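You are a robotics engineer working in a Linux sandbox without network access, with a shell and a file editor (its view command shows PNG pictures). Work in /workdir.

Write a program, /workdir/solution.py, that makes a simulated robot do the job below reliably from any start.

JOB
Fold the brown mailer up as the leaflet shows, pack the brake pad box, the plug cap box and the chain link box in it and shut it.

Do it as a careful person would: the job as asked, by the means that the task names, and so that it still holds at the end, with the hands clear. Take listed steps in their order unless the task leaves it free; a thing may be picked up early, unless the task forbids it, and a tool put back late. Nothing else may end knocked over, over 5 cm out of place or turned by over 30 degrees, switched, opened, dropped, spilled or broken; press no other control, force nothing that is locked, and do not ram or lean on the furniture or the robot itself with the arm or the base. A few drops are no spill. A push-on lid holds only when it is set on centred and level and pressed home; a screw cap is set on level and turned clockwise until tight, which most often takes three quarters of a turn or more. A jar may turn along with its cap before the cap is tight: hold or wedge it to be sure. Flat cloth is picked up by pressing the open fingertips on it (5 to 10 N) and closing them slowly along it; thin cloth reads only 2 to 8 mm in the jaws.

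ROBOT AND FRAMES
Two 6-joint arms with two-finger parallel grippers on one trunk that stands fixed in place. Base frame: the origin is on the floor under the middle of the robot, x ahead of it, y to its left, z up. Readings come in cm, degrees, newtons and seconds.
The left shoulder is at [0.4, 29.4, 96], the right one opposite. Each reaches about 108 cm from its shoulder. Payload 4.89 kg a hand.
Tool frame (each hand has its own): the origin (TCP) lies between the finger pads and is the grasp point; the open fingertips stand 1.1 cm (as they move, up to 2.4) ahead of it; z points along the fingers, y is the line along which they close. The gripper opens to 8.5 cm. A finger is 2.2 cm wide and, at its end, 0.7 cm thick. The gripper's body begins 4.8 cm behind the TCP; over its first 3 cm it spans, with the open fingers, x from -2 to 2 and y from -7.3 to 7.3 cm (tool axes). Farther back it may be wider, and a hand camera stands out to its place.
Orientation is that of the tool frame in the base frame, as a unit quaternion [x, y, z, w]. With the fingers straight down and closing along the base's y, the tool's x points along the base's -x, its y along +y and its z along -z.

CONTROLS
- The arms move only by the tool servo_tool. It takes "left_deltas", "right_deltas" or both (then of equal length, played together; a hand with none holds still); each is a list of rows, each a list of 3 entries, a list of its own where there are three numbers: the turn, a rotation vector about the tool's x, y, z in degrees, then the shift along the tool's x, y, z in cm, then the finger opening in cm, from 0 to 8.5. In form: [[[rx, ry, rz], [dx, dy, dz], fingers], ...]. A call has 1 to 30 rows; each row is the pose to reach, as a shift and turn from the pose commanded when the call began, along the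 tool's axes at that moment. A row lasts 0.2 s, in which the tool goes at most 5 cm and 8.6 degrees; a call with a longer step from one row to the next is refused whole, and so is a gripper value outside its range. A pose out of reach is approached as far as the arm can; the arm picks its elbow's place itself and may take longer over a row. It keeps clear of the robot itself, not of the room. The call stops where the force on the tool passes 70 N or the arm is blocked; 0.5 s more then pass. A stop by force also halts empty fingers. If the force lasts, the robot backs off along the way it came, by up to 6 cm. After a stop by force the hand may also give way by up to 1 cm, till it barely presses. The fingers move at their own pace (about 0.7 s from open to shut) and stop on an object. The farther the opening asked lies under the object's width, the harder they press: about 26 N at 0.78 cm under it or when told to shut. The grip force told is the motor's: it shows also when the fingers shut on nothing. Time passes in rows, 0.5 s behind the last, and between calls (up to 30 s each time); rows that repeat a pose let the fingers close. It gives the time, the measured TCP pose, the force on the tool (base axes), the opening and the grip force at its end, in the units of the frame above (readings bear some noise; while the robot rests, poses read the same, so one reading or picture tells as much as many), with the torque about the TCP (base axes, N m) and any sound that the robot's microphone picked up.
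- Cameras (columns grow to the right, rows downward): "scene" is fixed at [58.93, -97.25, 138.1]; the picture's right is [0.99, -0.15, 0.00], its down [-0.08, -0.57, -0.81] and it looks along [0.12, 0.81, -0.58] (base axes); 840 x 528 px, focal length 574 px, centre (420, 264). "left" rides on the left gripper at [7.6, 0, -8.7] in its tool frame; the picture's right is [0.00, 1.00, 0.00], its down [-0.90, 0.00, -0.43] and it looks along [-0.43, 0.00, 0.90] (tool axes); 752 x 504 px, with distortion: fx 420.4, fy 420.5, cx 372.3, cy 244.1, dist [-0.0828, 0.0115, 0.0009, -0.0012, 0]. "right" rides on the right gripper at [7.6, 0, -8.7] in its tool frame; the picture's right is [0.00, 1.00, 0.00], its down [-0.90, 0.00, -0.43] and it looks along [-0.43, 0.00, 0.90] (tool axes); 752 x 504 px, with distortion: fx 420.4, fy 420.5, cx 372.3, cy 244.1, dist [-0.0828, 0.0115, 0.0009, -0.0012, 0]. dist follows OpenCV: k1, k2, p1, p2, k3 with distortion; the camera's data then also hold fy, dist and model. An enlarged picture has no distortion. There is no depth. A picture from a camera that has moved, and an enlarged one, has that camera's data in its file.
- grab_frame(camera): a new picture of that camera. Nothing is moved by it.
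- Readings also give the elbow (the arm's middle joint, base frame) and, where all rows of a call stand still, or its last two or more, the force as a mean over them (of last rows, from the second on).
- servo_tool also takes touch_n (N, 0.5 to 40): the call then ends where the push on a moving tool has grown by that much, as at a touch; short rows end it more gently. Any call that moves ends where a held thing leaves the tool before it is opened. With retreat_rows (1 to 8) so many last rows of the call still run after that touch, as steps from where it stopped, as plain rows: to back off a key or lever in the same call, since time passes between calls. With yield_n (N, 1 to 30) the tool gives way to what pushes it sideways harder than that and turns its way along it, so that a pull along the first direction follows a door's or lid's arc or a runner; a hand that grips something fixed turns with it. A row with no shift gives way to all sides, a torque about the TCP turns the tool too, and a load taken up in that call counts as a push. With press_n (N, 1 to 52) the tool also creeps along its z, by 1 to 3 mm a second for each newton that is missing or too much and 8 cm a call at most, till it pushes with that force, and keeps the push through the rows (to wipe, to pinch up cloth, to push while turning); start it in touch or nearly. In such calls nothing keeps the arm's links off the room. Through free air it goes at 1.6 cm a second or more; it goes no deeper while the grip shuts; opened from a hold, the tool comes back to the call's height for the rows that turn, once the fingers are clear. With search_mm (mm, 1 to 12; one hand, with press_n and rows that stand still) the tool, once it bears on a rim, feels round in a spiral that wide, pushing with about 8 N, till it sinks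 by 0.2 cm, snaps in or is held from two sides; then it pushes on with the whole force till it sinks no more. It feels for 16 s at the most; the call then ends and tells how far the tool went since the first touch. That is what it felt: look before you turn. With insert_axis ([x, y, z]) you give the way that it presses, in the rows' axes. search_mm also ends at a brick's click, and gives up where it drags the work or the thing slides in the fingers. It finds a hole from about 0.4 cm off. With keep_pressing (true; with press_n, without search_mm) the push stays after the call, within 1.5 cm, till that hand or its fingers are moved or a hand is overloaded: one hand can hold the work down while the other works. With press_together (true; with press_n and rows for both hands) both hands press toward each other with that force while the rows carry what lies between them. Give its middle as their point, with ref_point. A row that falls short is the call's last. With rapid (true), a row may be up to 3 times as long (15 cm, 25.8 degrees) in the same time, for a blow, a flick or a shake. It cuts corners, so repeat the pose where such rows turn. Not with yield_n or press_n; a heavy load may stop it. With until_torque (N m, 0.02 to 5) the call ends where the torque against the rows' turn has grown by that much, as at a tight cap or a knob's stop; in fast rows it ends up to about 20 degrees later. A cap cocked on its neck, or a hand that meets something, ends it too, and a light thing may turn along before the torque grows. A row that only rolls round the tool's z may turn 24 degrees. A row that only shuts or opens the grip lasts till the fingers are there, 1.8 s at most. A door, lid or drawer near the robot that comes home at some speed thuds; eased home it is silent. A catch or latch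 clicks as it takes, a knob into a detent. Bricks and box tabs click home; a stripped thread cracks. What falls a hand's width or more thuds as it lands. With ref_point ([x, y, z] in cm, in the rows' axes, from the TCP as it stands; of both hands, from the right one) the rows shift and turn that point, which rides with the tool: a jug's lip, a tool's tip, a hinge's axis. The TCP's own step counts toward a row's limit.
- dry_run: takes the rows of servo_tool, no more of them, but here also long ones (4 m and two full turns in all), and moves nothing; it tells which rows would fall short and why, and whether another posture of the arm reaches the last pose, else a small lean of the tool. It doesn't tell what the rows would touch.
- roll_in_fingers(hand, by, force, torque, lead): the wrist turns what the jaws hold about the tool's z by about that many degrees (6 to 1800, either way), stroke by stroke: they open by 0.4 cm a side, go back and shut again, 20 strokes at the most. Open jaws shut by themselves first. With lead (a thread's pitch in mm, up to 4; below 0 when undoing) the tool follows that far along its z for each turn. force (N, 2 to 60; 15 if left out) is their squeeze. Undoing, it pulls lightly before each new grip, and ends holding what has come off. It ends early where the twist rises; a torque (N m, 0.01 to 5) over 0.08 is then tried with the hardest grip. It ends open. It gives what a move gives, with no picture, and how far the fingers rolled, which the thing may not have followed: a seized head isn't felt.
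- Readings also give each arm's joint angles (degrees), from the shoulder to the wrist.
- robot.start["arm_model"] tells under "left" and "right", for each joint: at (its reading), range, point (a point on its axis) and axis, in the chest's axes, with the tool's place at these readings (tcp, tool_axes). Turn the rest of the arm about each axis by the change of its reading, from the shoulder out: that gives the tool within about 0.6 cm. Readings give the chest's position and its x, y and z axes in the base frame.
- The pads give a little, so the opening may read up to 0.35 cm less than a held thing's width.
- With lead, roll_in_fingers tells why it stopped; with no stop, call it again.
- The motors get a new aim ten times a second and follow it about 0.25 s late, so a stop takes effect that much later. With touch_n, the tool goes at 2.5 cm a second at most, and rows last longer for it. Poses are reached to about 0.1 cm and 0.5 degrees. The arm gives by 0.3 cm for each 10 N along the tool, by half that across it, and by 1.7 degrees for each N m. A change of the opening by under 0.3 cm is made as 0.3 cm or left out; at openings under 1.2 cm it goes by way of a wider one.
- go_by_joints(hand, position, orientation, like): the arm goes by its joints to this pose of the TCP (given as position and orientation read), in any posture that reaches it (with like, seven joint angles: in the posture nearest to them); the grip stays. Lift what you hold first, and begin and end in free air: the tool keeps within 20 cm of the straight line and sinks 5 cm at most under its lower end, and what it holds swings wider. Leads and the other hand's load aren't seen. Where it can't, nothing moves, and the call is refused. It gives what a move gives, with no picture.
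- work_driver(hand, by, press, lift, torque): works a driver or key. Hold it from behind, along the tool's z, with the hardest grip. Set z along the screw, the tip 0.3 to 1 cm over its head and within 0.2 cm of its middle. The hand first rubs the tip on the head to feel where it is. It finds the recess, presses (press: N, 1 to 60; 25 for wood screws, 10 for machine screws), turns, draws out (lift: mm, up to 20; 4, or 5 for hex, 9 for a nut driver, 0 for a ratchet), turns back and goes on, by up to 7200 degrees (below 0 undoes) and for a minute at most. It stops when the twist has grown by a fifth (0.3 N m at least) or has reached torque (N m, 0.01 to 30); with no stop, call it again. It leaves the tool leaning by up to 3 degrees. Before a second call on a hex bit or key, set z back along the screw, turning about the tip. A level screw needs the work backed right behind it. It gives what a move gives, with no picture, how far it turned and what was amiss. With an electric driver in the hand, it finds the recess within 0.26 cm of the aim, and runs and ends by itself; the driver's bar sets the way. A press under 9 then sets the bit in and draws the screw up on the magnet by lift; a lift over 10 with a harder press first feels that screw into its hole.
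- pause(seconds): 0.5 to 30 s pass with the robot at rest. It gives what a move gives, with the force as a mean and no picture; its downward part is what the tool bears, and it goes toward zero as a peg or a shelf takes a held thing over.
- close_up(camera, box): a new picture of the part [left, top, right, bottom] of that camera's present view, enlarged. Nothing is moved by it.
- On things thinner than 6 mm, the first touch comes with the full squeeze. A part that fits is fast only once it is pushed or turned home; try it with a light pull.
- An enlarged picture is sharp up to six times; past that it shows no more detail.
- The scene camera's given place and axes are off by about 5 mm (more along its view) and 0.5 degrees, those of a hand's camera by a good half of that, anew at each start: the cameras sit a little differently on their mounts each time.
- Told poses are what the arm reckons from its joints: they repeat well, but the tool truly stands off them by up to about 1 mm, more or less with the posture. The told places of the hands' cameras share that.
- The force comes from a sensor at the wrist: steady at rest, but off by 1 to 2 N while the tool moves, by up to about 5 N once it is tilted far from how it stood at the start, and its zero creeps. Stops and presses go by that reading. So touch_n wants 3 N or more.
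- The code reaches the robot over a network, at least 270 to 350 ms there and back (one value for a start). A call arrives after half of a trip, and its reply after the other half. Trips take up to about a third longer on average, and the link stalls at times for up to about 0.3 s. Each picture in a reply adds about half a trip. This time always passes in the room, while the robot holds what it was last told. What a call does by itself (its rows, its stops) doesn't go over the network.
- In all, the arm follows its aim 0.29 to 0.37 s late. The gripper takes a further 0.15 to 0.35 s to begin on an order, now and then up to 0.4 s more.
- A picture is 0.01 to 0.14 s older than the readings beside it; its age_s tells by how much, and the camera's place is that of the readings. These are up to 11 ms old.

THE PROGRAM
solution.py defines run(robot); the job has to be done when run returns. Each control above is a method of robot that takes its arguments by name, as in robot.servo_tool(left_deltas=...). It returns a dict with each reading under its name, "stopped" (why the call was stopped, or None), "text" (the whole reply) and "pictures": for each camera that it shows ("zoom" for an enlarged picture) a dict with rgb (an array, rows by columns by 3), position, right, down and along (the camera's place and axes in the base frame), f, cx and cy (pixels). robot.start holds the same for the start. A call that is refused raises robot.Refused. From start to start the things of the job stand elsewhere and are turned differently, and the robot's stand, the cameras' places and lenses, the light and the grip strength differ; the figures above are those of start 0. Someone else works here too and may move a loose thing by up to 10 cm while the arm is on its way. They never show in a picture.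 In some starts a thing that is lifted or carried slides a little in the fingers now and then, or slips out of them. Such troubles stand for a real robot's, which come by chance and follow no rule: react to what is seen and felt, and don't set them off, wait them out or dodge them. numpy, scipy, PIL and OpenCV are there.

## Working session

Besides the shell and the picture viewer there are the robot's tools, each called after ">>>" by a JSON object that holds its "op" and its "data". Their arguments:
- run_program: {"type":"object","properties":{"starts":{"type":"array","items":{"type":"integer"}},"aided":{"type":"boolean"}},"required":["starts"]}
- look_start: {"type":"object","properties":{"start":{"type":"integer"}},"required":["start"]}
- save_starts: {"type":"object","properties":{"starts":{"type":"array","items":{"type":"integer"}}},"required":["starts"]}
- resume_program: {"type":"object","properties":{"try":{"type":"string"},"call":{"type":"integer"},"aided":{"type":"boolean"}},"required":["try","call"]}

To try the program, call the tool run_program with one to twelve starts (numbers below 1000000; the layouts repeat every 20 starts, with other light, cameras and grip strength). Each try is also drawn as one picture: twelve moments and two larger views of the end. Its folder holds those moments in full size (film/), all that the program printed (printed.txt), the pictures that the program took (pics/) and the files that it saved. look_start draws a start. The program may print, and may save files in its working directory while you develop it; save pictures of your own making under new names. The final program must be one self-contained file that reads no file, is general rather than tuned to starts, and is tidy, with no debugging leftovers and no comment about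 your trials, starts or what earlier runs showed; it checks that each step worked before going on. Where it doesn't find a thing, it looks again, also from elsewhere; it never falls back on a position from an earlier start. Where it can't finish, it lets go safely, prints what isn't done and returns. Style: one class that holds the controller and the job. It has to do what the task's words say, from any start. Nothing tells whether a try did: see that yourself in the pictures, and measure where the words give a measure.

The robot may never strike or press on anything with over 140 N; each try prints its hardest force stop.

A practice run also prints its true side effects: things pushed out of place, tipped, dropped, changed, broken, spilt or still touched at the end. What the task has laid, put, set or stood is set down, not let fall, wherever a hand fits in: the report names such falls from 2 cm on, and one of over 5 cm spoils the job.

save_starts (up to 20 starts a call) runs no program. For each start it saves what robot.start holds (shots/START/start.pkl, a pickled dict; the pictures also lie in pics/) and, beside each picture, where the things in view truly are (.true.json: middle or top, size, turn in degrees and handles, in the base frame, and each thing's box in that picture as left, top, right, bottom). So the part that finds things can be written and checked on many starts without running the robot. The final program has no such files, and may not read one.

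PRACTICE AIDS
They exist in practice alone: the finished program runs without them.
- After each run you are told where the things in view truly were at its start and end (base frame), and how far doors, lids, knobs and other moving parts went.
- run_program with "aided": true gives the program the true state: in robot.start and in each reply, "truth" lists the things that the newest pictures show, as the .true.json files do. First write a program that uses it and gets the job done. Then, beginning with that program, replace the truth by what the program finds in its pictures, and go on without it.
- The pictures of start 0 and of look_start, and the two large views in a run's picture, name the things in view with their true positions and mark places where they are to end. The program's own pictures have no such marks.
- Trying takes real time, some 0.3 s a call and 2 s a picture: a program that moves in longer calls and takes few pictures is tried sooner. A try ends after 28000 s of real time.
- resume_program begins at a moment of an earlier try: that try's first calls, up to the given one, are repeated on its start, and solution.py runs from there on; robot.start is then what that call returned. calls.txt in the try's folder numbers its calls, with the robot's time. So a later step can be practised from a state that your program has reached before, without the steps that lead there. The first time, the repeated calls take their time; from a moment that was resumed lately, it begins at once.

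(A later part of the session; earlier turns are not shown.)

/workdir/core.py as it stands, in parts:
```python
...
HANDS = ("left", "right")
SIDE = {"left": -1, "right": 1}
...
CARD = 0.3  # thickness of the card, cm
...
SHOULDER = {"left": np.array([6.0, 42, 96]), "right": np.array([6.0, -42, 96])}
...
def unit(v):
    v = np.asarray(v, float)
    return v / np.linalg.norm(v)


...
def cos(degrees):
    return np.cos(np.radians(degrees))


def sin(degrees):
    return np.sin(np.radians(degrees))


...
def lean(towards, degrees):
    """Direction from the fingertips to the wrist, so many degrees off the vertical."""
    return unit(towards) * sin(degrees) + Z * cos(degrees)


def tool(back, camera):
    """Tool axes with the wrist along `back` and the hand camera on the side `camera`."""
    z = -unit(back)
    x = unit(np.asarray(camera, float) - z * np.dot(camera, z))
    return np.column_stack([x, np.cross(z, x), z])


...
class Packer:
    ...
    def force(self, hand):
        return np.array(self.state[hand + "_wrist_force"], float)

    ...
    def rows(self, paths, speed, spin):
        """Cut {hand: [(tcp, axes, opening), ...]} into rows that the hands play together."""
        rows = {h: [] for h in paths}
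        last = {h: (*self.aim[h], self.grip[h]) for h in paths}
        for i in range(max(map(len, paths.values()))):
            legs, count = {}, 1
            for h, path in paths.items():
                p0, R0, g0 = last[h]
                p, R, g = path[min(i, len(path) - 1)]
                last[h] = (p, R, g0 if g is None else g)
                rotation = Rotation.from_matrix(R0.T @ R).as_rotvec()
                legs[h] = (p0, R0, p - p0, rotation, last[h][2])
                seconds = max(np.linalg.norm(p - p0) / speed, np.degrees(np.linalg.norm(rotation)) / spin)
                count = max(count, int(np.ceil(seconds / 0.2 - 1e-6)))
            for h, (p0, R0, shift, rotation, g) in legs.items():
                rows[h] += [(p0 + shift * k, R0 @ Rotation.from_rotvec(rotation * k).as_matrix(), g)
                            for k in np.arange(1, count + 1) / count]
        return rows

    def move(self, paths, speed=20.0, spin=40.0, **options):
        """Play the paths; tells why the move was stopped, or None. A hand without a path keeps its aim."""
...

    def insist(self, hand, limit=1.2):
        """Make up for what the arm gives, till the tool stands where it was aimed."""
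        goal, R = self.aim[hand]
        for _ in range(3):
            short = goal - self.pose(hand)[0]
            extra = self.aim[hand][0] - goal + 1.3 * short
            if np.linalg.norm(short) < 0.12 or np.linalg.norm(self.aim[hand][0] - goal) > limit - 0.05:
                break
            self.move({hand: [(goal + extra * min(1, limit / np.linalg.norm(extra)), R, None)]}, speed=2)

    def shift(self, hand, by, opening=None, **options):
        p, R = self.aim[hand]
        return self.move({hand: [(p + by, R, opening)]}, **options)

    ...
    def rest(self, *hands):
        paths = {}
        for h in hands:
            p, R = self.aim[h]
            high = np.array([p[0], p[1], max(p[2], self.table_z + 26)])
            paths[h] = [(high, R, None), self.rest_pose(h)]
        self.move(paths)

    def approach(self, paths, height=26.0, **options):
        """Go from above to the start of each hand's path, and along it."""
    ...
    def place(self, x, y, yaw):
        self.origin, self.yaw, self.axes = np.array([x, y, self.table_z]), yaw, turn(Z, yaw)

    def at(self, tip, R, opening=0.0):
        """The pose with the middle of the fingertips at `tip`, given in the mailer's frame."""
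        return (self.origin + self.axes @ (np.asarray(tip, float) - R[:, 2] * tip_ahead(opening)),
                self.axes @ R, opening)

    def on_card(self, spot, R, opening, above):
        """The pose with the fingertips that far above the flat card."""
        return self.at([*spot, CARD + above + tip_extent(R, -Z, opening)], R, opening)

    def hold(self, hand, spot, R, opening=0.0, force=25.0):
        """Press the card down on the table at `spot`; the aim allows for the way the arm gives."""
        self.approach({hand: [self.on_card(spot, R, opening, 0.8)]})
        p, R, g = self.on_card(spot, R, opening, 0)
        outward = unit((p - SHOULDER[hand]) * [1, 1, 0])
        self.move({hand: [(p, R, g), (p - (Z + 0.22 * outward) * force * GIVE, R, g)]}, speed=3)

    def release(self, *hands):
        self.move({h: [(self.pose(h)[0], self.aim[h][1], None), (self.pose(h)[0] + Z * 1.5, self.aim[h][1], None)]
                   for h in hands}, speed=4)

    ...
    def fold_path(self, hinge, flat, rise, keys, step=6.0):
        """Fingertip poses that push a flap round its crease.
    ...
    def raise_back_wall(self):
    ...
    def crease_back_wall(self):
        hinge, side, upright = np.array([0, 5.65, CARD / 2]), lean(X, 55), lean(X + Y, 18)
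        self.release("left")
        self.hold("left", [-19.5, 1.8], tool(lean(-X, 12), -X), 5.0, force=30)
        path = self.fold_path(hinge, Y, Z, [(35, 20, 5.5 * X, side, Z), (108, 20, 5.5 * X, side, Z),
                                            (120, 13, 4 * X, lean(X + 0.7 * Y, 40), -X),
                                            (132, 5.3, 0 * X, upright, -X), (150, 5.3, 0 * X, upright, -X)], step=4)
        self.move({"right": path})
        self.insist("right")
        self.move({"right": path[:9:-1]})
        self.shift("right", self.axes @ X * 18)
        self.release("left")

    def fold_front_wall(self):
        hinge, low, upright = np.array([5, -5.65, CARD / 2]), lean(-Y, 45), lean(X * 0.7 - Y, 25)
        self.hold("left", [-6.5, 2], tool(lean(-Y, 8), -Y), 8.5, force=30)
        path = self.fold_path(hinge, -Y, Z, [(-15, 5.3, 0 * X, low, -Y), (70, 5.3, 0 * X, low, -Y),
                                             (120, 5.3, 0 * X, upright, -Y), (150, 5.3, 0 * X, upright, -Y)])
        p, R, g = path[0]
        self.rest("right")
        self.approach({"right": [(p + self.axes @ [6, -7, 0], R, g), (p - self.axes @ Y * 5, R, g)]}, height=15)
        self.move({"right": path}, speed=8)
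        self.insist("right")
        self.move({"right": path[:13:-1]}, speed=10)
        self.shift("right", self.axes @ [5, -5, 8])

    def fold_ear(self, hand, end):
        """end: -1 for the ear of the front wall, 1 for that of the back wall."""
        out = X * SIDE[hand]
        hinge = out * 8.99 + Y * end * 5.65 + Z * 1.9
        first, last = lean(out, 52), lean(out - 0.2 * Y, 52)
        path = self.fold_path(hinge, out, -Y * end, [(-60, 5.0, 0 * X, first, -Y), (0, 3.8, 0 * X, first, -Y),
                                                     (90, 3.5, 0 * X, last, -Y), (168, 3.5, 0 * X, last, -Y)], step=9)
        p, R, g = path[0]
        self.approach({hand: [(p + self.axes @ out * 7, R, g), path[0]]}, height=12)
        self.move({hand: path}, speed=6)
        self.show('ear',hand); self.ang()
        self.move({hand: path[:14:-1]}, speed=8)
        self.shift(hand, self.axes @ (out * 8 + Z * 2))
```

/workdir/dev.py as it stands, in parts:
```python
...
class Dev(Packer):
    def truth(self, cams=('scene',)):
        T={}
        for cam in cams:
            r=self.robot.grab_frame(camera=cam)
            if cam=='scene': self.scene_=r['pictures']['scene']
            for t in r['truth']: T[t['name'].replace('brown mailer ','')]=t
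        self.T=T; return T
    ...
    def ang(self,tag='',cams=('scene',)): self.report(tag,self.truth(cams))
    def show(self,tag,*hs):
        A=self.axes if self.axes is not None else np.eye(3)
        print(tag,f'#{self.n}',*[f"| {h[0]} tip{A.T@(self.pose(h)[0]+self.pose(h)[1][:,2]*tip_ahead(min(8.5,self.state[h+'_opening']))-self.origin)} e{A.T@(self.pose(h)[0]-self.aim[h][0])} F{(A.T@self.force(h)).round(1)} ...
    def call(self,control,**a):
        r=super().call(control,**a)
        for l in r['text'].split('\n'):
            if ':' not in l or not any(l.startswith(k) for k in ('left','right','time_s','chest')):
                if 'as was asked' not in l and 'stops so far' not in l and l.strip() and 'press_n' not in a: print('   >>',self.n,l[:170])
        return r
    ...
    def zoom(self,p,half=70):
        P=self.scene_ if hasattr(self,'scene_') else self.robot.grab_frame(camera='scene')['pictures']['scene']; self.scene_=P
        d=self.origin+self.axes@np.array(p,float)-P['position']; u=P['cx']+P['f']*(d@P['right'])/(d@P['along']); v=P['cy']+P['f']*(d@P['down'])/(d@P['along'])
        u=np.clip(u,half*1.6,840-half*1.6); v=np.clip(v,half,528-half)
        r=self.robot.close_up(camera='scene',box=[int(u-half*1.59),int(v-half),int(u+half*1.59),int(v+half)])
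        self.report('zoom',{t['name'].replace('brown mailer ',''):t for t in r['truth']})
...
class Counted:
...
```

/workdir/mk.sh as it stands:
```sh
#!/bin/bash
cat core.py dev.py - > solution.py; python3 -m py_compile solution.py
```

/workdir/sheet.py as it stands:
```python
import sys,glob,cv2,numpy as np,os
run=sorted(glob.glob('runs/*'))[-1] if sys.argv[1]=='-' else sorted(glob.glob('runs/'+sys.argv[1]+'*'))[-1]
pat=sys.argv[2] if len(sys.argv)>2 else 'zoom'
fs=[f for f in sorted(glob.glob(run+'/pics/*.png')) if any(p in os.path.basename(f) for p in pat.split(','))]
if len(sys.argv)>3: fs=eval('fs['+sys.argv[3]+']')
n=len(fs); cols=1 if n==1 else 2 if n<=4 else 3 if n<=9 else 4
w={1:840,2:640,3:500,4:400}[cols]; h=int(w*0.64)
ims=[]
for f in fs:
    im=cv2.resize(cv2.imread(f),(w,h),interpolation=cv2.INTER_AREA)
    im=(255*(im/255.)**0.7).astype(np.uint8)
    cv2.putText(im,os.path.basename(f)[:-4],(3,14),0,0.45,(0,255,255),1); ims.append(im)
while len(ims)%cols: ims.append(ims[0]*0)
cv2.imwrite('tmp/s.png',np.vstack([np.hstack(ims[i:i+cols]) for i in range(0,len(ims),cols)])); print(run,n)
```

View /workdir/tmp/s.png

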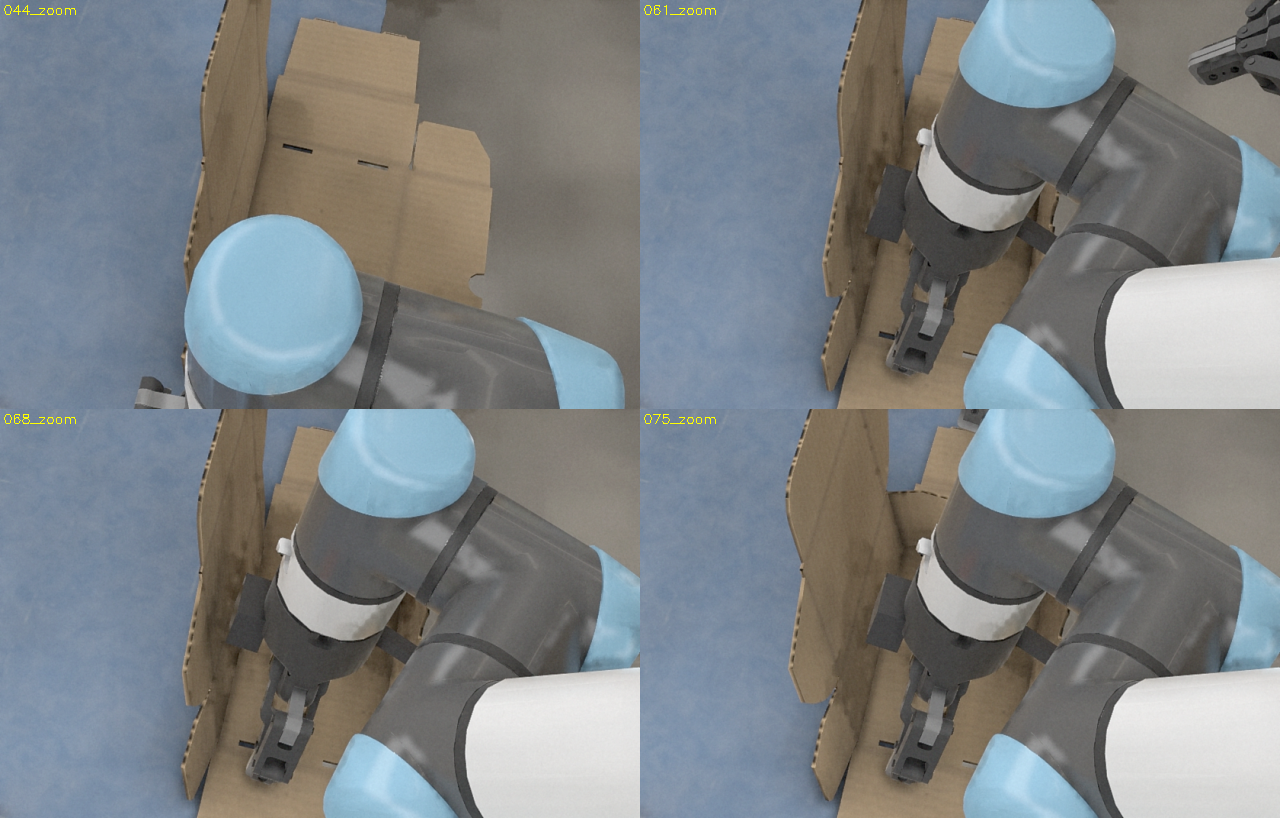

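```bash
cd /workdir && python3 - <<'EOF'
s=open('core.py').read()
s=s.replace("Z * 1.9","Z * 1.1").replace("(0, 3.8, 0 * X","(0, 4.0, 0 * X").replace("(90, 3.5, 0 * X, last, -Y), (168, 3.5,","(90, 3.8, 0 * X, last, -Y), (174, 4.2,")
s+='''
    def raise_side_wall(self, hand):
        out = X * SIDE[hand]
        hinge, low = out * 9.33 + Z * CARD / 2, lean(-Y, 45)
        path = self.fold_path(hinge, out, Z, [(-17, 11, -3.6 * Y, low, -Y), (15, 11, -3.6 * Y, low, -Y),
                                              (55, 11, -3 * Y, lean(out - Y, 45), -Y), (88, 11.2, -0.8 * Y, lean(out, 5), -Y)])
        p, R, g = path[0]
        self.approach({hand: [(p - self.axes @ Y * 6, R, g)]}, height=12)
        self.move({hand: path}, speed=10)

    def roll_side_wall(self, hand):
        out, R, gap = X * SIDE[hand], tool(Z, -Y), 4.5
        path = []
        for a in np.linspace(0, 84, 13):
            clear = CARD / 2 + max(0, 0.6 * cos(a) - 0.7 * sin(a))
            corner = out * (9.33 - 4.5 * sin(a) + clear * cos(a)) + Z * (6.66 + 4.5 * cos(a) + clear * sin(a))
            path.append(self.at(corner + out * (0.65 + gap / 2) - 0.8 * Y, R, gap))
        self.move({hand: path[:1] * 4 + path}, speed=5)
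        self.show('flat',hand); self.zoom(out*8+Z*4,50)
        self.move({hand: [self.at(out * (x - gap / 2) - 0.8 * Y + Z * z, R, gap) for x, z in ((9.9, 6), (9.55, 5), (9.55, 1.8))]}, speed=4)
        self.show('down',hand); self.zoom(out*8+Z*4,50)
        for g in (3.5,2.5,1.6):
            self.move({hand: [self.at(out * (9.52 - g / 2) - 0.8 * Y + Z * 1.8, R, g)]*3}, speed=4)
            self.show('sq',hand); self.ang()
        p,R_,g=self.at(out * 9.0 - 0.8 * Y + Z * 1.8, R, 1.0)
        self.move({hand: [(p,R_,0)]*6}, speed=4)
        self.show('shut',hand); self.zoom(out*8+Z*4,50)
'''
open('core.py','w').write(s)
EOF
./mk.sh <<'EOF'
def run(robot):
    c=Dev(Counted(robot,44)); c.edge=63.0; c.place(64.9,0.25,-89.5)
    c.release('left'); c.hold("left", [-8.5, 2], tool(lean(-Y, 8), -Y), 8.5, force=30) if 0 else None
    R=tool(lean(-Y, 8), -Y)
    c.move({'left':[c.on_card([-8.5,2],R,8.5,1)]}); p,R_,g=c.on_card([-8.5,2],R,8.5,0); c.move({'left':[(p-(Z+0.22*unit((p-SHOULDER['left'])*[1,1,0]))*1.3,R_,g)]},speed=3)
    c.fold_ear('right',-1); c.ang()
    c.fold_ear('right',1); c.ang()
    c.raise_side_wall('right'); c.show('up'); c.zoom([8,0,4],50)
    c.roll_side_wall('right')
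    c.move({'right':[(*c.aim['right'],3.0)]*4}); c.shift('right',Z*12); c.zoom([8,0,4],50)
EOF
```

```text
(no output)
```

>>> {"op": "resume_program", "data": {"try": "018_start9", "call": 44, "aided": true}}

```text
start 9: the program ran to its end; ended at 200 s after 34 calls; force stops 0; side effects: parts mailer is still touched; parts mailer left side is still touched; picture: runs/019_start9/film.png
truly, at the start (base frame, cm): brown mailer middle [72.3, -11.1, 74.1], turned -89.0 degrees; brake pad box middle [83.0, 23.7, 74.8], turned 144.0 degrees; brown mailer inside top [72.7, -11.1, 74.3], turned -89.0 degrees; plug cap box middle [98.9, -36.7, 74.8], turned 36.0 degrees; chain link box middle [69.7, -45.1, 74.8], turned 106.0 degrees; brown mailer left inner wall middle [72.2, 8.7, 74.1], turned to 0.0 degrees (shut 90.0, open 0.0); brown mailer left wall top middle [72.2, 5.1, 74.1], turned to 0.0 degrees (shut 90.0, open 0.0); brown mailer left front ear middle [63.5, 0.4, 74.1], turned to -0.0 degrees (shut 90.0, open 0.0); brown mailer left outer wall middle [72.2, 1.5, 74.1], turned to -0.0 degrees (shut 90.0, open 0.0); brown mailer left back ear middle [81.0, 0.5, 74.1], turned to 0.0 degrees (shut 90.0, open 0.0); brown mailer front wall middle [63.5, -11.1, 74.1], turned to -0.0 degrees (shut 90.0, open 0.0); brown mailer right inner wall middle [72.5, -30.8, 74.1], turned to 0.0 degrees (shut 90.0, open 0.0); brown mailer right wall top middle [72.5, -27.2, 74.1], turned to 0.0 degrees (shut 90.0, open 0.0); brown mailer left lid wing middle [89.9, -0.3, 74.1], turned to 0.0 degrees (shut 90.0, open 0.0); brown mailer back wall middle [81.3, -11.0, 74.1], turned to -0.0 degrees (shut 90.0, open 0.0); brown mailer right front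 ear middle [63.7, -22.6, 74.1], turned to -0.0 degrees (shut 90.0, open 0.0)
truly, at the end (base frame, cm): brown mailer middle [64.8, 1.0, 74.1], turned -89.0 degrees; brake pad box middle [83.0, 23.7, 74.8], turned 144.0 degrees; brown mailer inside top [65.2, 1.0, 74.3], turned -89.0 degrees; plug cap box middle [98.9, -36.7, 74.8], turned 36.0 degrees; chain link box middle [69.7, -45.1, 74.8], turned 106.0 degrees; brown mailer left outer wall middle [64.7, 13.6, 74.1], turned to -0.0 degrees (shut 90.0, open 0.0); brown mailer left back ear middle [71.6, 12.5, 77.0], turned to -9.3 degrees (shut 90.0, open 0.0); brown mailer right inner wall middle [64.9, -9.9, 81.6], turned to 65.3 degrees (shut 90.0, open 0.0); brown mailer left wall top middle [64.7, 17.2, 74.1], turned to 0.5 degrees (shut 90.0, open 0.0); brown mailer back wall middle [71.3, 1.1, 77.3], turned to 74.5 degrees (shut 90.0, open 0.0); brown mailer left front ear middle [57.6, 12.3, 77.0], turned to -19.2 degrees (shut 90.0, open 0.0); brown mailer right lid wing middle [73.7, -9.5, 85.8], turned to 0.0 degrees (shut 90.0, open 0.0); brown mailer right wall top middle [65.0, -12.5, 79.5], turned to 31.1 degrees (shut 90.0, open 0.0); brown mailer front wall middle [58.6, 0.9, 77.3], turned to 79.0 degrees (shut 90.0, open 0.0); brown mailer left inner wall middle [64.6, 20.7, 74.2], turned to 0.5 degrees (shut 90.0, open 0.0); brown mailer left lid wing middle [73.5, 11.7, 85.7], turned to 0.0 degrees (shut 90.0, open 0.0)
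truly, parts that move: brown mailer left inner wall turns from 90 (shut) to 0 (open) degrees: 0 at the start, 0 to 0.6 on the way, 0.5 at the end; brown mailer left wall top turns from 90 (shut) to 0 (open) degrees: 0 at the start, -0.6 to 0.5 on the way, 0.5 at the end; brown mailer left front ear turns from 90 (shut) to 0 (open) degrees: -0 at the start, -42.3 to -0 on the way, -19.2 at the end; brown mailer left outer wall turns from 90 (shut) to 0 (open) degrees: -0 at the start, -0 to 0.1 on the way, -0 at the end; brown mailer left back ear turns from 90 (shut) to 0 (open) degrees: 0 at the start, -23.9 to 0.1 on the way, -9.3 at the end; brown mailer front wall turns from 90 (shut) to 0 (open) degrees: -0 at the start, -0 to 150.2 on the way, 79 at the end; brown mailer right inner wall turns from 90 (shut) to 0 (open) degrees: 0 at the start, 0 to 109.7 on the way, 65.3 at the end; brown mailer right wall top turns from 90 (shut) to 0 (open) degrees: 0 at the start, 0 to 62.6 on the way, 31.1 at the end
ear #49 | r tip[ 4.9  -3.82  1.16] e[-0.06  0.01  0.06] F[-0.4  1.2 -1.1] g0.0
  [] #50 B=80 F=80 lBE=-9 lFE=-19 rBE=-9 rFE=166 pose [ 64.7    1.2  -89.39] tilt 0 off [-0.95 -0.19] 0.1
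  [] #53 B=80 F=80 lBE=-9 lFE=-19 pose [ 64.7    1.2  -89.39] tilt 0 off [-0.95 -0.19] 0.1
ear #55 | r tip[4.86 3.95 1.2 ] e[-0.08  0.    0.09] F[-0.2 -1.1 -1.6] g0.0
  [] #56 B=72 F=80 lBE=-9 lFE=-19 rBE=168 rFE=89 pose [ 64.7    1.2  -89.39] tilt 0 off [-0.95 -0.19] 0.1
  [] #59 B=72 F=80 lBE=-9 lFE=-19 pose [ 64.7    1.2  -89.39] tilt 0 off [-0.95 -0.19] 0.1
up #61 | l tip[-8.56  1.93  0.39] e[0.06 0.17 1.24] F[ 0.9 -3.3 52. ] g8.64 | r tip[11.04 -0.87 11.38] e[-0.05 -0.07  0.08] F[ 0.4 -0.4 -0.1] g0.0
  [zoom] #62 B=72 F=80 lBE=-9 lFE=-19 rFE=89 rI=5 rO=80 rT=5 pose [ 64.7    1.2  -89.39] tilt 0 off [-0.95 -0.19] 0.1
flat #63 | r tip[ 7.68 -0.79  7.55] e[-0.08  0.    0.27] F[0.4 0.6 3.5] g4.52
  [zoom] #64 B=72 lBE=-9 lFE=-19 rBE=103 rFE=98 rI=16 rO=92 rT=63 pose [ 64.7    1.2  -89.39] tilt 0 off [-0.95 -0.19] 0.1
down #65 | r tip[ 6.54 -0.75  2.47] e[-0.75  0.04  0.49] F[-19.    3.    6.9] g5.49
  [zoom] #66 B=72 F=79 lBE=-9 lFE=-19 rBE=89 rFE=89 rI=105 rO=89 rT=37 pose [ 64.7    1.1  -89.39] tilt 0 off [-0.85 -0.19] 0.1
sq #67 | r tip[ 6.93 -0.75  2.74] e[-0.84  0.04  0.55] F[-20.8   1.5   8.7] g5.84
  [] #68 B=72 F=79 lBE=-9 lFE=-19 rBE=89 rFE=89 rI=108 rO=89 rT=36 pose [ 64.7    1.1  -89.38] tilt 0 off [-0.85 -0.19] 0.1
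sq #69 | r tip[ 7.37 -0.75  3.04] e[-0.88  0.04  0.66] F[-22.8   0.4  10.8] g6.28
  [] #70 B=73 F=79 lBE=-9 lFE=-19 rBE=89 rFE=89 rI=109 rO=89 rT=36 pose [ 64.7    1.1  -89.08] tilt 0 off [-0.85 -0.19] 0.4
sq #71 | r tip[ 7.78 -0.74  3.35] e[-0.92  0.05  0.83] F[-23.4   0.   13.6] g6.64
  [] #72 B=73 F=79 lBE=-9 lFE=-19 rBE=89 rFE=89 rI=109 rO=89 rT=36 pose [ 64.8    1.1  -89.08] tilt 0 off [-0.85 -0.09] 0.4
shut #73 | r tip[ 8.02 -0.74  3.49] e[-0.95  0.05  0.95] F[-24.4   0.6  15. ] g6.72
  [zoom] #74 B=74 F=79 lBE=-9 lFE=-19 rBE=89 rFE=89 rI=110 rO=89 rT=37 pose [ 64.8    1.   -89.08] tilt 0 off [-0.75 -0.09] 0.4
   >> 76 stopped in row 3 (right hand): the held thing left the tool; the commanded pose is now the measured one
  [zoom] #78 B=74 F=79 lBE=-9 lFE=-19 rI=65 rT=31 pose [ 64.8   1.  -89. ] tilt 0 off [-0.75 -0.09] 0.5
```

```bash
cd /workdir && python3 sheet.py - zoom
```

```text
runs/019_start9 6
```

View /workdir/tmp/s.png

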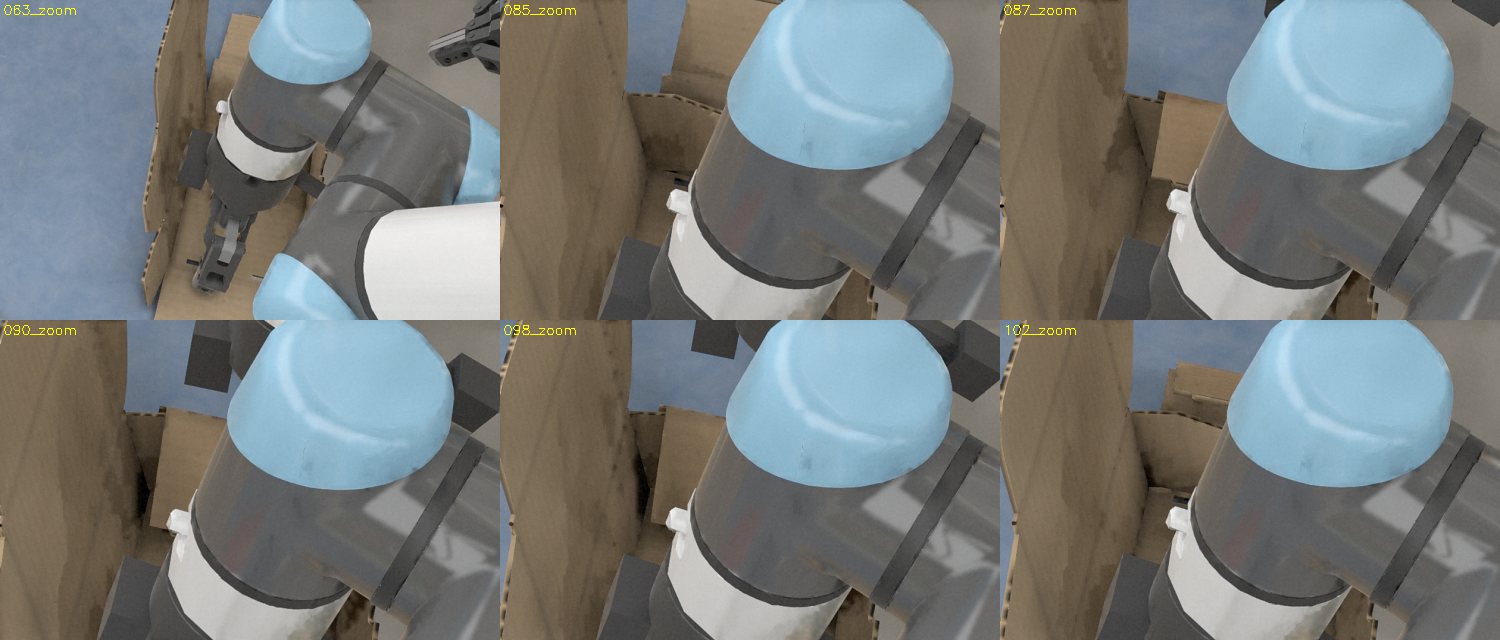

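```bash
cd /workdir && ./mk.sh <<'EOF'
def run(robot):
    c=Dev(Counted(robot,44)); c.edge=63.0; c.place(64.8,0.3,-89.3)
    h=np.array([6.5,-5.65,0.15]); b=lean(X,45)
    def outer(a0,a1):
        p=c.fold_path(h,-Y,Z,[(a0,5.3,0*X,lean(X-0.7*Y,45),-Y),(a1,5.3,0*X,lean(X-0.7*Y,45),-Y)])
        c.approach({'right':p[:1]},height=14); c.move({'right':p+p[-1:]*4},speed=5); F=c.axes.T@c.force('right'); a=c.truth()['front wall']['now']
        c.move({'right':p[::-1]},speed=5); print('fwd',a1,a,F,'->',c.truth()['front wall']['now'])
    def inner(a1):
        p=c.fold_path(h,Y,Z,[(70,5.3,0*X,b,-Y),(180-a1,5.3,0*X,b,-Y)])
        c.approach({'right':p[:1]},height=14); c.move({'right':p+p[-1:]*4},speed=5); F=c.axes.T@c.force('right'); a=c.truth()['front wall']['now']
        c.move({'right':p[::-1]},speed=5); print('back',a1,a,F,'->',c.truth()['front wall']['now'],c.axes.T@c.force('right'))
    inner(80); outer(55,90); inner(70); outer(50,90); outer(50,105); outer(50,125); inner(50); outer(40,90); outer(40,140)
EOF
```

```text
(no output)
```

>>> {"op": "resume_program", "data": {"try": "018_start9", "call": 44, "aided": true}}

```text
start 9: the program ran to its end; ended at 225 s after 45 calls; force stops 0; side effects: parts mailer is still touched; parts mailer left side is still touched; picture: runs/020_start9/film.png
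truly, at the start (base frame, cm): brown mailer middle [72.3, -11.1, 74.1], turned -89.0 degrees; brake pad box middle [83.0, 23.7, 74.8], turned 144.0 degrees; brown mailer inside top [72.7, -11.1, 74.3], turned -89.0 degrees; plug cap box middle [98.9, -36.7, 74.8], turned 36.0 degrees; chain link box middle [69.7, -45.1, 74.8], turned 106.0 degrees; brown mailer left inner wall middle [72.2, 8.7, 74.1], turned to 0.0 degrees (shut 90.0, open 0.0); brown mailer left wall top middle [72.2, 5.1, 74.1], turned to 0.0 degrees (shut 90.0, open 0.0); brown mailer left front ear middle [63.5, 0.4, 74.1], turned to -0.0 degrees (shut 90.0, open 0.0); brown mailer left outer wall middle [72.2, 1.5, 74.1], turned to -0.0 degrees (shut 90.0, open 0.0); brown mailer left back ear middle [81.0, 0.5, 74.1], turned to 0.0 degrees (shut 90.0, open 0.0); brown mailer front wall middle [63.5, -11.1, 74.1], turned to -0.0 degrees (shut 90.0, open 0.0); brown mailer right inner wall middle [72.5, -30.8, 74.1], turned to 0.0 degrees (shut 90.0, open 0.0); brown mailer right wall top middle [72.5, -27.2, 74.1], turned to 0.0 degrees (shut 90.0, open 0.0); brown mailer left lid wing middle [89.9, -0.3, 74.1], turned to 0.0 degrees (shut 90.0, open 0.0); brown mailer back wall middle [81.3, -11.0, 74.1], turned to -0.0 degrees (shut 90.0, open 0.0); brown mailer right front ear middle [63.7, -22.6, 74.1], turned to -0.0 degrees (shut 90.0, open 0.0)
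truly, at the end (base frame, cm): brown mailer middle [64.8, 0.3, 74.1], turned -89.0 degrees; brake pad box middle [83.0, 23.7, 74.8], turned 144.0 degrees; brown mailer inside top [65.2, 0.3, 74.3], turned -89.0 degrees; plug cap box middle [98.9, -36.7, 74.8], turned 36.0 degrees; chain link box middle [69.7, -45.1, 74.8], turned 106.0 degrees; brown mailer right front ear middle [58.2, -11.1, 77.2], turned to -19.2 degrees (shut 90.0, open 0.0); brown mailer left outer wall middle [64.7, 12.9, 74.1], turned to 0.0 degrees (shut 90.0, open 0.0); brown mailer left back ear middle [71.2, 11.9, 77.2], turned to -9.2 degrees (shut 90.0, open 0.0); brown mailer back wall middle [71.0, 0.4, 77.4], turned to 80.8 degrees (shut 90.0, open 0.0); brown mailer front wall middle [58.9, 0.3, 77.4], turned to 85.6 degrees (shut 90.0, open 0.0); brown mailer left wall top middle [64.6, 16.5, 74.1], turned to 0.0 degrees (shut 90.0, open 0.0); brown mailer left front ear middle [58.0, 11.6, 77.2], turned to -19.2 degrees (shut 90.0, open 0.0); brown mailer left lid wing middle [72.1, 11.0, 86.0], turned to 0.0 degrees (shut 90.0, open 0.0); brown mailer right outer wall middle [64.9, -12.3, 74.1], turned to 0.0 degrees (shut 90.0, open 0.0); brown mailer lid middle [72.2, 0.4, 86.0], turned to 1.2 degrees (shut 90.0, open 0.0); brown mailer left inner wall middle [64.6, 20.0, 74.2], turned to 0.5 degrees (shut 90.0, open 0.0)
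truly, parts that move: brown mailer left inner wall turns from 90 (shut) to 0 (open) degrees: 0 at the start, 0 to 0.5 on the way, 0.5 at the end; brown mailer left wall top turns from 90 (shut) to 0 (open) degrees: 0 at the start, 0 to 0 on the way, 0 at the end; brown mailer left front ear turns from 90 (shut) to 0 (open) degrees: -0 at the start, -19.3 to -0 on the way, -19.2 at the end; brown mailer left outer wall turns from 90 (shut) to 0 (open) degrees: -0 at the start, -0 to -0 on the way, 0 at the end; brown mailer left back ear turns from 90 (shut) to 0 (open) degrees: 0 at the start, -9.4 to 0 on the way, -9.2 at the end; brown mailer front wall turns from 90 (shut) to 0 (open) degrees: -0 at the start, -0 to 137.8 on the way, 85.6 at the end; brown mailer right inner wall turns from 90 (shut) to 0 (open) degrees: 0 at the start, 0 to 0 on the way, 0 at the end; brown mailer right wall top turns from 90 (shut) to 0 (open) degrees: 0 at the start, 0 to 0 on the way, 0 at the end
back 80 79.6 [-0.49  0.51 -0.8 ] -> 79.6 [-1.21 -0.59 -1.2 ]
fwd 90 89.3 [-1.01 -0.49 -0.8 ] -> 85.6
back 70 70.5 [-1.29  0.72 -0.2 ] -> 70.5 [-1.2   0.21 -0.5 ]
fwd 90 89.6 [-0.61 -0.79 -1.2 ] -> 85.6
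fwd 105 103.6 [-0.61 -0.79 -1.7 ] -> 85.6
fwd 125 123.2 [-0.91 -0.89 -0.9 ] -> 85.6
back 50 51.2 [-0.89  0.91  0.1 ] -> 67.8 [-0.8  -0.09 -0.4 ]
fwd 90 89.5 [-0.81 -0.49 -1.  ] -> 85.6
fwd 140 137.8 [ 0.28 -1.4   0.8 ] -> 85.6
```

```bash
cd /workdir && python3 - <<'EOF'
s=open('core.py').read()
s=s.replace("(150, 5.3, 0 * X, upright, -X)","(155, 5.3, 0 * X, upright, -X)").replace("(150, 5.3, 0 * X, upright, -Y)","(154, 5.3, 0 * X, upright, -Y)")
s=s.replace('''        self.insist("right")\n''','''        self.insist("right"); self.show('max','right'); self.ang()\n''')
s=s.replace("limit=1.2","limit=1.6")
s=s.replace("[(-60, 5.0,","[(-65, 5.0,")
s=s.replace("        self.show('ear',hand); self.ang()\n","")
s=s.replace('''    def raise_side_wall(self''','''    def right_wall(self, hand, end):
        """Nudge the front or back wall upright; its crease holds it there."""
        out = X * SIDE[hand]
        hinge, back = out * 7 + Y * end * 5.65 + Z * CARD / 2, lean(out + 0.15 * end * Y, 55)
        path = self.fold_path(hinge, Y * end, Z, [(50, 4.0, 0 * X, back, -Y), (92, 3.8, 0 * X, back, -Y)])
        p, R, g = path[0]
        self.approach({hand: [(p + self.axes @ out * 11, R, g), path[0]]}, height=8)
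        self.move({hand: path + path[::-1]}, speed=6)
        self.shift(hand, self.axes @ out * 11)

    def raise_side_wall(self''')
open('core.py','w').write(s)
EOF
./mk.sh <<'EOF'
def run(robot):
    c=Dev(Counted(robot,12)); c.edge=63.0; c.place(65,0.1,-90)
    c.raise_back_wall()
    c.crease_back_wall()
    c.fold_front_wall()
    c.fold_ear('right',-1); c.fold_ear('right',1); c.ang('R ears')
    c.release('left'); c.rest('left')
    c.hold('right',[8.5,-0.4],tool(Z,-Y),7.0,force=30); c.ang('H4'); c.show('H4')
    c.fold_ear('left',-1); c.fold_ear('left',1); c.ang('L ears')
    c.right_wall('left',1); c.right_wall('left',-1); c.zoom([0,0,4],70)
    c.raise_side_wall('left'); c.show('up'); c.zoom([-8,0,4],50)
    c.roll_side_wall('left')
    c.move({'left':[(*c.aim['left'],3.0)]*4}); c.shift('left',Z*12); c.zoom([-8,0,4],50)
EOF
```

```text
(no output)
```

>>> {"op": "resume_program", "data": {"try": "017_start9", "call": 12, "aided": true}}

```text
start 9: the program ran to its end; ended at 264 s after 79 calls; force stops 0; side effects: parts mailer is still touched; parts mailer right side is still touched; picture: runs/021_start9/film.png
truly, at the start (base frame, cm): brown mailer middle [72.3, -11.1, 74.1], turned -89.0 degrees; brake pad box middle [83.0, 23.7, 74.8], turned 144.0 degrees; brown mailer inside top [72.7, -11.1, 74.3], turned -89.0 degrees; plug cap box middle [98.9, -36.7, 74.8], turned 36.0 degrees; chain link box middle [69.7, -45.1, 74.8], turned 106.0 degrees; brown mailer left inner wall middle [72.2, 8.7, 74.1], turned to 0.0 degrees (shut 90.0, open 0.0); brown mailer left wall top middle [72.2, 5.1, 74.1], turned to 0.0 degrees (shut 90.0, open 0.0); brown mailer left front ear middle [63.5, 0.4, 74.1], turned to -0.0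 degrees (shut 90.0, open 0.0); brown mailer left outer wall middle [72.2, 1.5, 74.1], turned to -0.0 degrees (shut 90.0, open 0.0); brown mailer left back ear middle [81.0, 0.5, 74.1], turned to 0.0 degrees (shut 90.0, open 0.0); brown mailer front wall middle [63.5, -11.1, 74.1], turned to -0.0 degrees (shut 90.0, open 0.0); brown mailer right inner wall middle [72.5, -30.8, 74.1], turned to 0.0 degrees (shut 90.0, open 0.0); brown mailer right wall top middle [72.5, -27.2, 74.1], turned to 0.0 degrees (shut 90.0, open 0.0); brown mailer left lid wing middle [89.9, -0.3, 74.1], turned to 0.0 degrees (shut 90.0, open 0.0); brown mailer back wall middle [81.3, -11.0, 74.1], turned to -0.0 degrees (shut 90.0, open 0.0); brown mailer right front ear middle [63.7, -22.6, 74.1], turned to -0.0 degrees (shut 90.0, open 0.0)
truly, at the end (base frame, cm): brown mailer middle [65.0, 0.3, 74.1], turned -90.0 degrees; brake pad box middle [83.0, 23.7, 74.8], turned 144.0 degrees; brown mailer inside top [65.4, 0.3, 74.3], turned -90.0 degrees; plug cap box middle [98.9, -36.7, 74.8], turned 36.0 degrees; chain link box middle [69.7, -45.1, 74.8], turned 106.0 degrees; brown mailer right front ear middle [61.8, -8.6, 77.3], turned to 93.5 degrees (shut 90.0, open 0.0); brown mailer right back ear middle [68.3, -8.8, 77.4], turned to 88.6 degrees (shut 90.0, open 0.0); brown mailer right outer wall middle [65.0, -12.3, 74.1], turned to -0.0 degrees (shut 90.0, open 0.0); brown mailer right wall top middle [65.0, -15.9, 74.1], turned to 0.2 degrees (shut 90.0, open 0.0); brown mailer left lid wing middle [71.3, 10.8, 86.1], turned to 1.1 degrees (shut 90.0, open 0.0); brown mailer left wall top middle [65.1, 9.3, 80.7], turned to 78.7 degrees (shut 90.0, open 0.0); brown mailer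 front wall middle [59.3, 0.3, 77.4], turned to 88.3 degrees (shut 90.0, open 0.0); brown mailer back wall middle [70.9, 0.2, 77.4], turned to 86.7 degrees (shut 90.0, open 0.0); brown mailer right inner wall middle [64.9, -19.5, 74.2], turned to -0.0 degrees (shut 90.0, open 0.0); brown mailer lid middle [71.3, 0.2, 86.1], turned to 0.9 degrees (shut 90.0, open 0.0); brown mailer tuck flap middle [71.6, 0.2, 94.5], turned to 1.0 degrees (shut 90.0, open 0.0)
truly, parts that move: brown mailer left inner wall turns from 90 (shut) to 0 (open) degrees: 0 at the start, 0 to 109.8 on the way, 101 at the end; brown mailer left wall top turns from 90 (shut) to 0 (open) degrees: 0 at the start, -0.5 to 99.2 on the way, 78.7 at the end; brown mailer left front ear turns from 90 (shut) to 0 (open) degrees: -0 at the start, -56 to 169.4 on the way, 89.5 at the end; brown mailer left outer wall turns from 90 (shut) to 0 (open) degrees: -0 at the start, -0 to 90.4 on the way, 89.7 at the end; brown mailer left back ear turns from 90 (shut) to 0 (open) degrees: 0 at the start, -40.4 to 172 on the way, 89.5 at the end; brown mailer front wall turns from 90 (shut) to 0 (open) degrees: -0 at the start, -0 to 154.9 on the way, 88.3 at the end; brown mailer right inner wall turns from 90 (shut) to 0 (open) degrees: 0 at the start, 0 to 0 on the way, -0 at the end; brown mailer right wall top turns from 90 (shut) to 0 (open) degrees: 0 at the start, 0 to 0.2 on the way, 0.2 at the end
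.0
  [] #27 B=153 lBE=-40 rBE=-40 pose [ 64.8    0.3  -89.69] tilt 0 off [-0.2 -0.2] 0.3
   >> 30 stopped in row 4 (left hand): the held thing left the tool; the commanded pose is now the measured one
max #40 | r tip[ 4.96 -1.01  2.93] e[0.12 0.05 0.35] F[ 2.1 -0.4  3.8] g0.0
  [] #41 B=86 F=152 lBE=-23 lFE=-51 rBE=-23 rFE=-51 pose [ 64.9    0.3  -89.39] tilt 0 off [-0.2 -0.1] 0.6
  [R ears] #52 B=78 F=79 lBE=-23 lFE=-29 rBE=89 pose [ 64.9    0.3  -89.08] tilt 0 off [-0.2 -0.1] 0.9
  [H4] #57 B=78 F=79 lFE=-29 rBE=89 rFE=94 pose [ 64.9    0.3  -89.08] tilt 0 off [-0.2 -0.1] 0.9
H4 #57 | l tip[-41.85  -6.12  30.93] e[ 0.06 -0.13 -0.01] F[ 0.7 -0.1 -0.3] g8.52 | r tip[ 8.65 -0.42  0.26] e[0.01 0.22 1.18] F[-0.4  0.2 21. ] g7.4
  [L ears] #66 B=75 F=82 lBE=91 rBE=89 rFE=94 pose [ 64.9    0.3  -89.39] tilt 0 off [-0.2 -0.1] 0.6
  [zoom] #73 B=87 F=88 rBE=89 rFE=94 pose [ 64.9    0.3  -89.39] tilt 0 off [-0.2 -0.1] 0.6
up #75 | l tip[-11.01  -0.85  11.26] e[ 0.08 -0.05 -0.04] F[-0.6  0.2 -0.5] g0.0 | r tip[ 8.62 -0.41  0.23] e[-0.02  0.24  1.14] F[ 0.   0.7 22.1] g7.44
  [zoom] #76 B=87 F=88 lFE=89 lI=4 lO=85 lT=5 rBE=89 rFE=94 pose [ 65.1    0.3  -90.31] tilt 0 off [-0.2  0.1] -0.3
flat #77 | l tip[-7.75 -0.79  7.34] e[ 0.02 -0.    0.05] F[-1.   0.5  1.8] g4.56
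  [zoom] #78 F=88 lBE=91 lFE=90 lI=12 lO=90 lT=73 rBE=89 rFE=94 pose [ 65.     0.3  -90.31] tilt 0 off [-0.2  0. ] -0.3
down #79 | l tip[-7.34 -0.77  1.87] e[-0.03  0.02  0.06] F[-2.6 -0.5  4.1] g4.6
  [zoom] #80 B=87 F=88 lBE=90 lFE=90 lI=43 lO=90 lT=99 rBE=89 rFE=94 pose [ 65.     0.3  -90.31] tilt 0 off [-0.2  0. ] -0.3
sq #81 | l tip[-7.83 -0.8   1.8 ] e[-0.06 -0.01 -0.01] F[-3.5  0.4  2.9] g3.56
  [] #82 B=87 F=88 lBE=90 lFE=90 lI=52 lO=90 lT=99 rBE=89 rFE=94 pose [ 65.     0.3  -90.31] tilt 0 off [-0.2  0. ] -0.3
sq #83 | l tip[-8.26 -0.79  1.77] e[ 0.01 -0.   -0.04] F[-0.1  1.   0.4] g2.72
  [] #84 B=87 F=88 lBE=90 lFE=90 lI=60 lO=90 lT=99 rBE=89 rFE=94 pose [ 65.     0.3  -90.31] tilt 0 off [-0.2  0. ] -0.3
sq #85 | l tip[-8.59 -0.8   1.86] e[ 0.11 -0.    0.04] F[ 2.9 -2.2  1.6] g2.16
  [] #86 B=87 F=88 lBE=89 lFE=89 lI=79 lO=89 lT=86 rBE=89 rFE=94 pose [ 65.     0.3  -90.31] tilt 0 off [-0.2  0. ] -0.3
shut #87 | l tip[-9.15 -0.79  1.96] e[-0.15  0.01  0.16] F[-3.6 -1.3  3.4] g0.92
  [zoom] #88 F=88 lBE=90 lFE=90 lI=110 lO=90 lT=70 rBE=89 rFE=94 pose [ 65.     0.3  -90.31] tilt 0 off [-0.2  0. ] -0.3
  [zoom] #91 B=87 F=88 lT=79 rBE=89 rFE=94 pose [ 65.    0.3 -90. ] tilt 0 off [-0.2  0. ] 0.0
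```

```bash
cd /workdir && python3 sheet.py - zoom -6: && tail -12 runs/021_start9/calls.txt | cut -c1-250; head -3 runs/021_start9/printed.txt
```

```text
runs/021_start9 6
80 247.2 s close_up
81 249.7 s servo_tool
82 250.1 s grab_frame
83 251.9 s servo_tool
84 252.3 s grab_frame
85 255.0 s servo_tool
86 255.3 s grab_frame
87 258.4 s servo_tool
88 258.9 s close_up
89 261.9 s servo_tool
90 263.6 s servo_tool
91 263.9 s close_up
   >> 19 stopped in row 4 (left hand): the held thing left the tool; the commanded pose is now the measured one
max #26 | r tip[-0.01  0.99  2.95] e[0.01 0.54 1.56] F[-0.9  7.9 30.4] g0.0
  [] #27 B=153 lBE=-40 rBE=-40 pose [ 64.8    0.3  -89.69] tilt 0 off [-0.2 -0.2] 0.3
```

View /workdir/tmp/s.png

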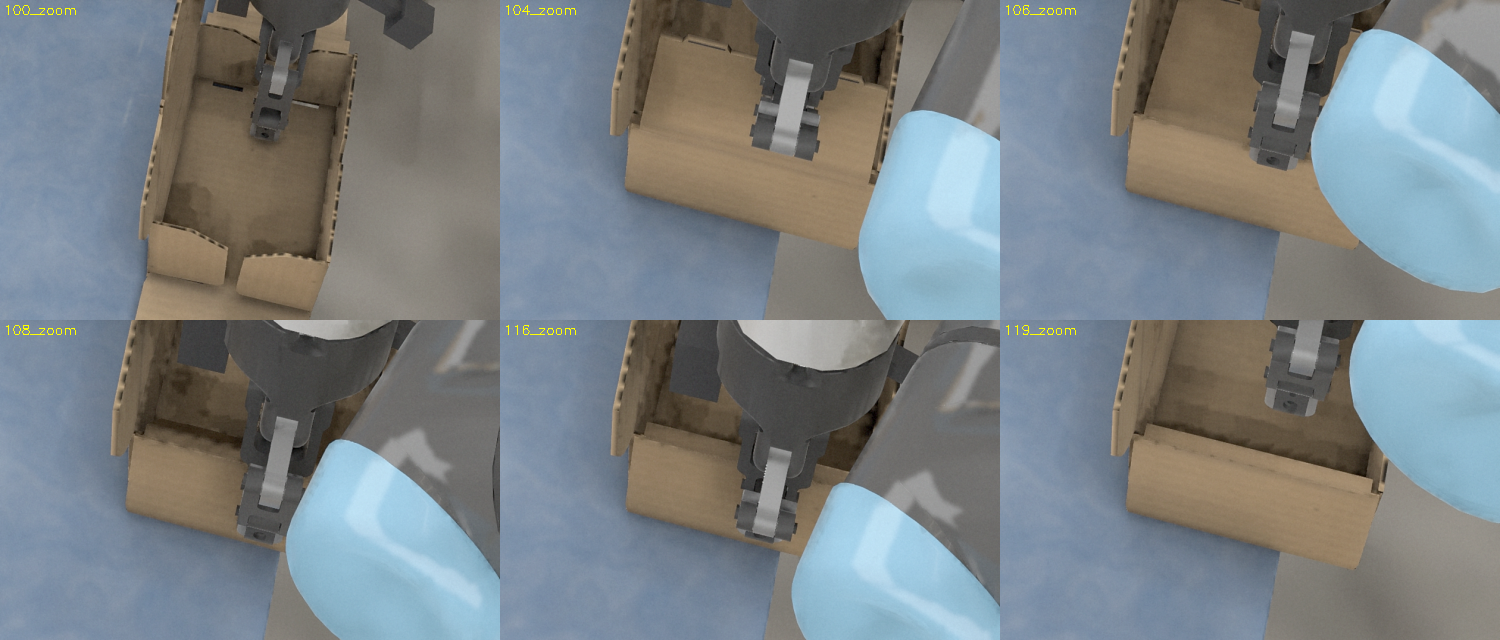

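```bash
cd /workdir && cat >> dev.py <<'EOF'
import json, traceback
LOG={}
def snap(c):
    f=lambda d:{h:[d[h][0].tolist(),d[h][1].tolist()] for h in HANDS}
    LOG[c.n]=dict(aim=f(c.aim),sent=f(c.sent),grip=dict(c.grip),edge=c.edge,pose=None if c.origin is None else [*c.origin[:2],c.yaw],same={h:c.aim[h] is c.sent[h] for h in HANDS})
_mv=Packer.move
def _move(self,*a,**k):
    r=_mv(self,*a,**k); snap(self); return r
Packer.move=_move
def run(robot):
    c=Dev(Counted(robot,RESUME['n'] if RESUME else 0))
    if RESUME:
        g=lambda d:{h:(np.array(d[h][0]),np.array(d[h][1])) for h in HANDS}
        c.aim,c.sent,c.grip,c.edge=g(RESUME['aim']),g(RESUME['sent']),RESUME['grip'],RESUME['edge']
        for h in HANDS:
            if RESUME['same'][h]: c.sent[h]=c.aim[h]
        if RESUME['pose']: c.place(*RESUME['pose'])
        snap(c)
    try: go(c)
    except Exception: print(traceback.format_exc()[-700:])
    json.dump(LOG,open('state.json','w'))
EOF
cat > mk.sh <<'EOF'
#!/bin/bash
# mk.sh [try call] <<< 'def go(c): ...'
R=None
if [ -n "$1" ]; then R=$(python3 -c "
import json,glob
L=json.load(open(glob.glob('runs/$1*/state.json')[0])); n=max(int(k) for k in L if int(k)<=$2); print(dict(L[str(n)],n=$2))"); fi
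(cat core.py dev.py; echo "RESUME=$R"; cat -) > solution.py; python3 -m py_compile solution.py
EOF
python3 - <<'EOF'
d=open('dev.py').read()
d=d.replace("                if 'as was asked' not in l and","                l=l.replace('went as was asked','')\n                if 'left the tool' not in l and 'as was asked' not in l and")
d=d.replace("        return r\n    def trace","        if 'sound' in r['text'].lower() or 'click' in r['text']: print('   SND',self.n,[l[:150] for l in r['text'].split('\\n') if 'sound' in l.lower() or 'click' in l],r.get('sound'))\n        return r\n    def trace")
open('dev.py','w').write(d)
EOF
./mk.sh <<'EOF'
def go(c):
    c.robot.n=75; c.edge=63.0; c.place(65,0.3,-90)
    p,R,g=c.on_card([8.5,-0.4],tool(Z,-Y),7,0); c.aim['right']=c.sent['right']=(p-(Z+0.22*unit((p-SHOULDER['right'])*[1,1,0]))*1.35,R); c.grip['right']=7.0
    hand='left'; out,R,gap=-X,tool(Z,-Y),4.5
    path = []
    for a in np.linspace(0, 84, 13):
        clear = CARD / 2 + max(0, 0.6 * cos(a) - 0.7 * sin(a))
        corner = out * (9.33 - 4.5 * sin(a) + clear * cos(a)) + Z * (6.66 + 4.5 * cos(a) + clear * sin(a))
        path.append(c.at(corner + out * (0.65 + gap / 2) - 0.8 * Y, R, gap))
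    c.move({hand: path[:1] * 4 + path}, speed=5)
    c.move({hand: [c.at(out * (x - gap / 2) - 0.8 * Y + Z * z, R, gap) for x, z in ((9.9, 6), (9.55, 5), (9.55, 1.8))]}, speed=4)
    for g in (3.5,2.5,1.9,1.5,1.1,0.8):
        c.move({hand: [c.at(out * (9.5 - max(g,1) / 2) - 0.8 * Y + Z * 1.8, R, g)]*3}, speed=4)
        t=c.state['text']; c.show(f'sq{g} {c.state["left_finger_force"]}',hand)
        T=c.truth(('scene','right')); print({k[5:]:T[k]['now'] for k in T if k in('left inner wall','left wall top','left outer wall')})
    print(t[:300],'...',t[-200:],list(c.state))
EOF
```

```text
(no output)
```

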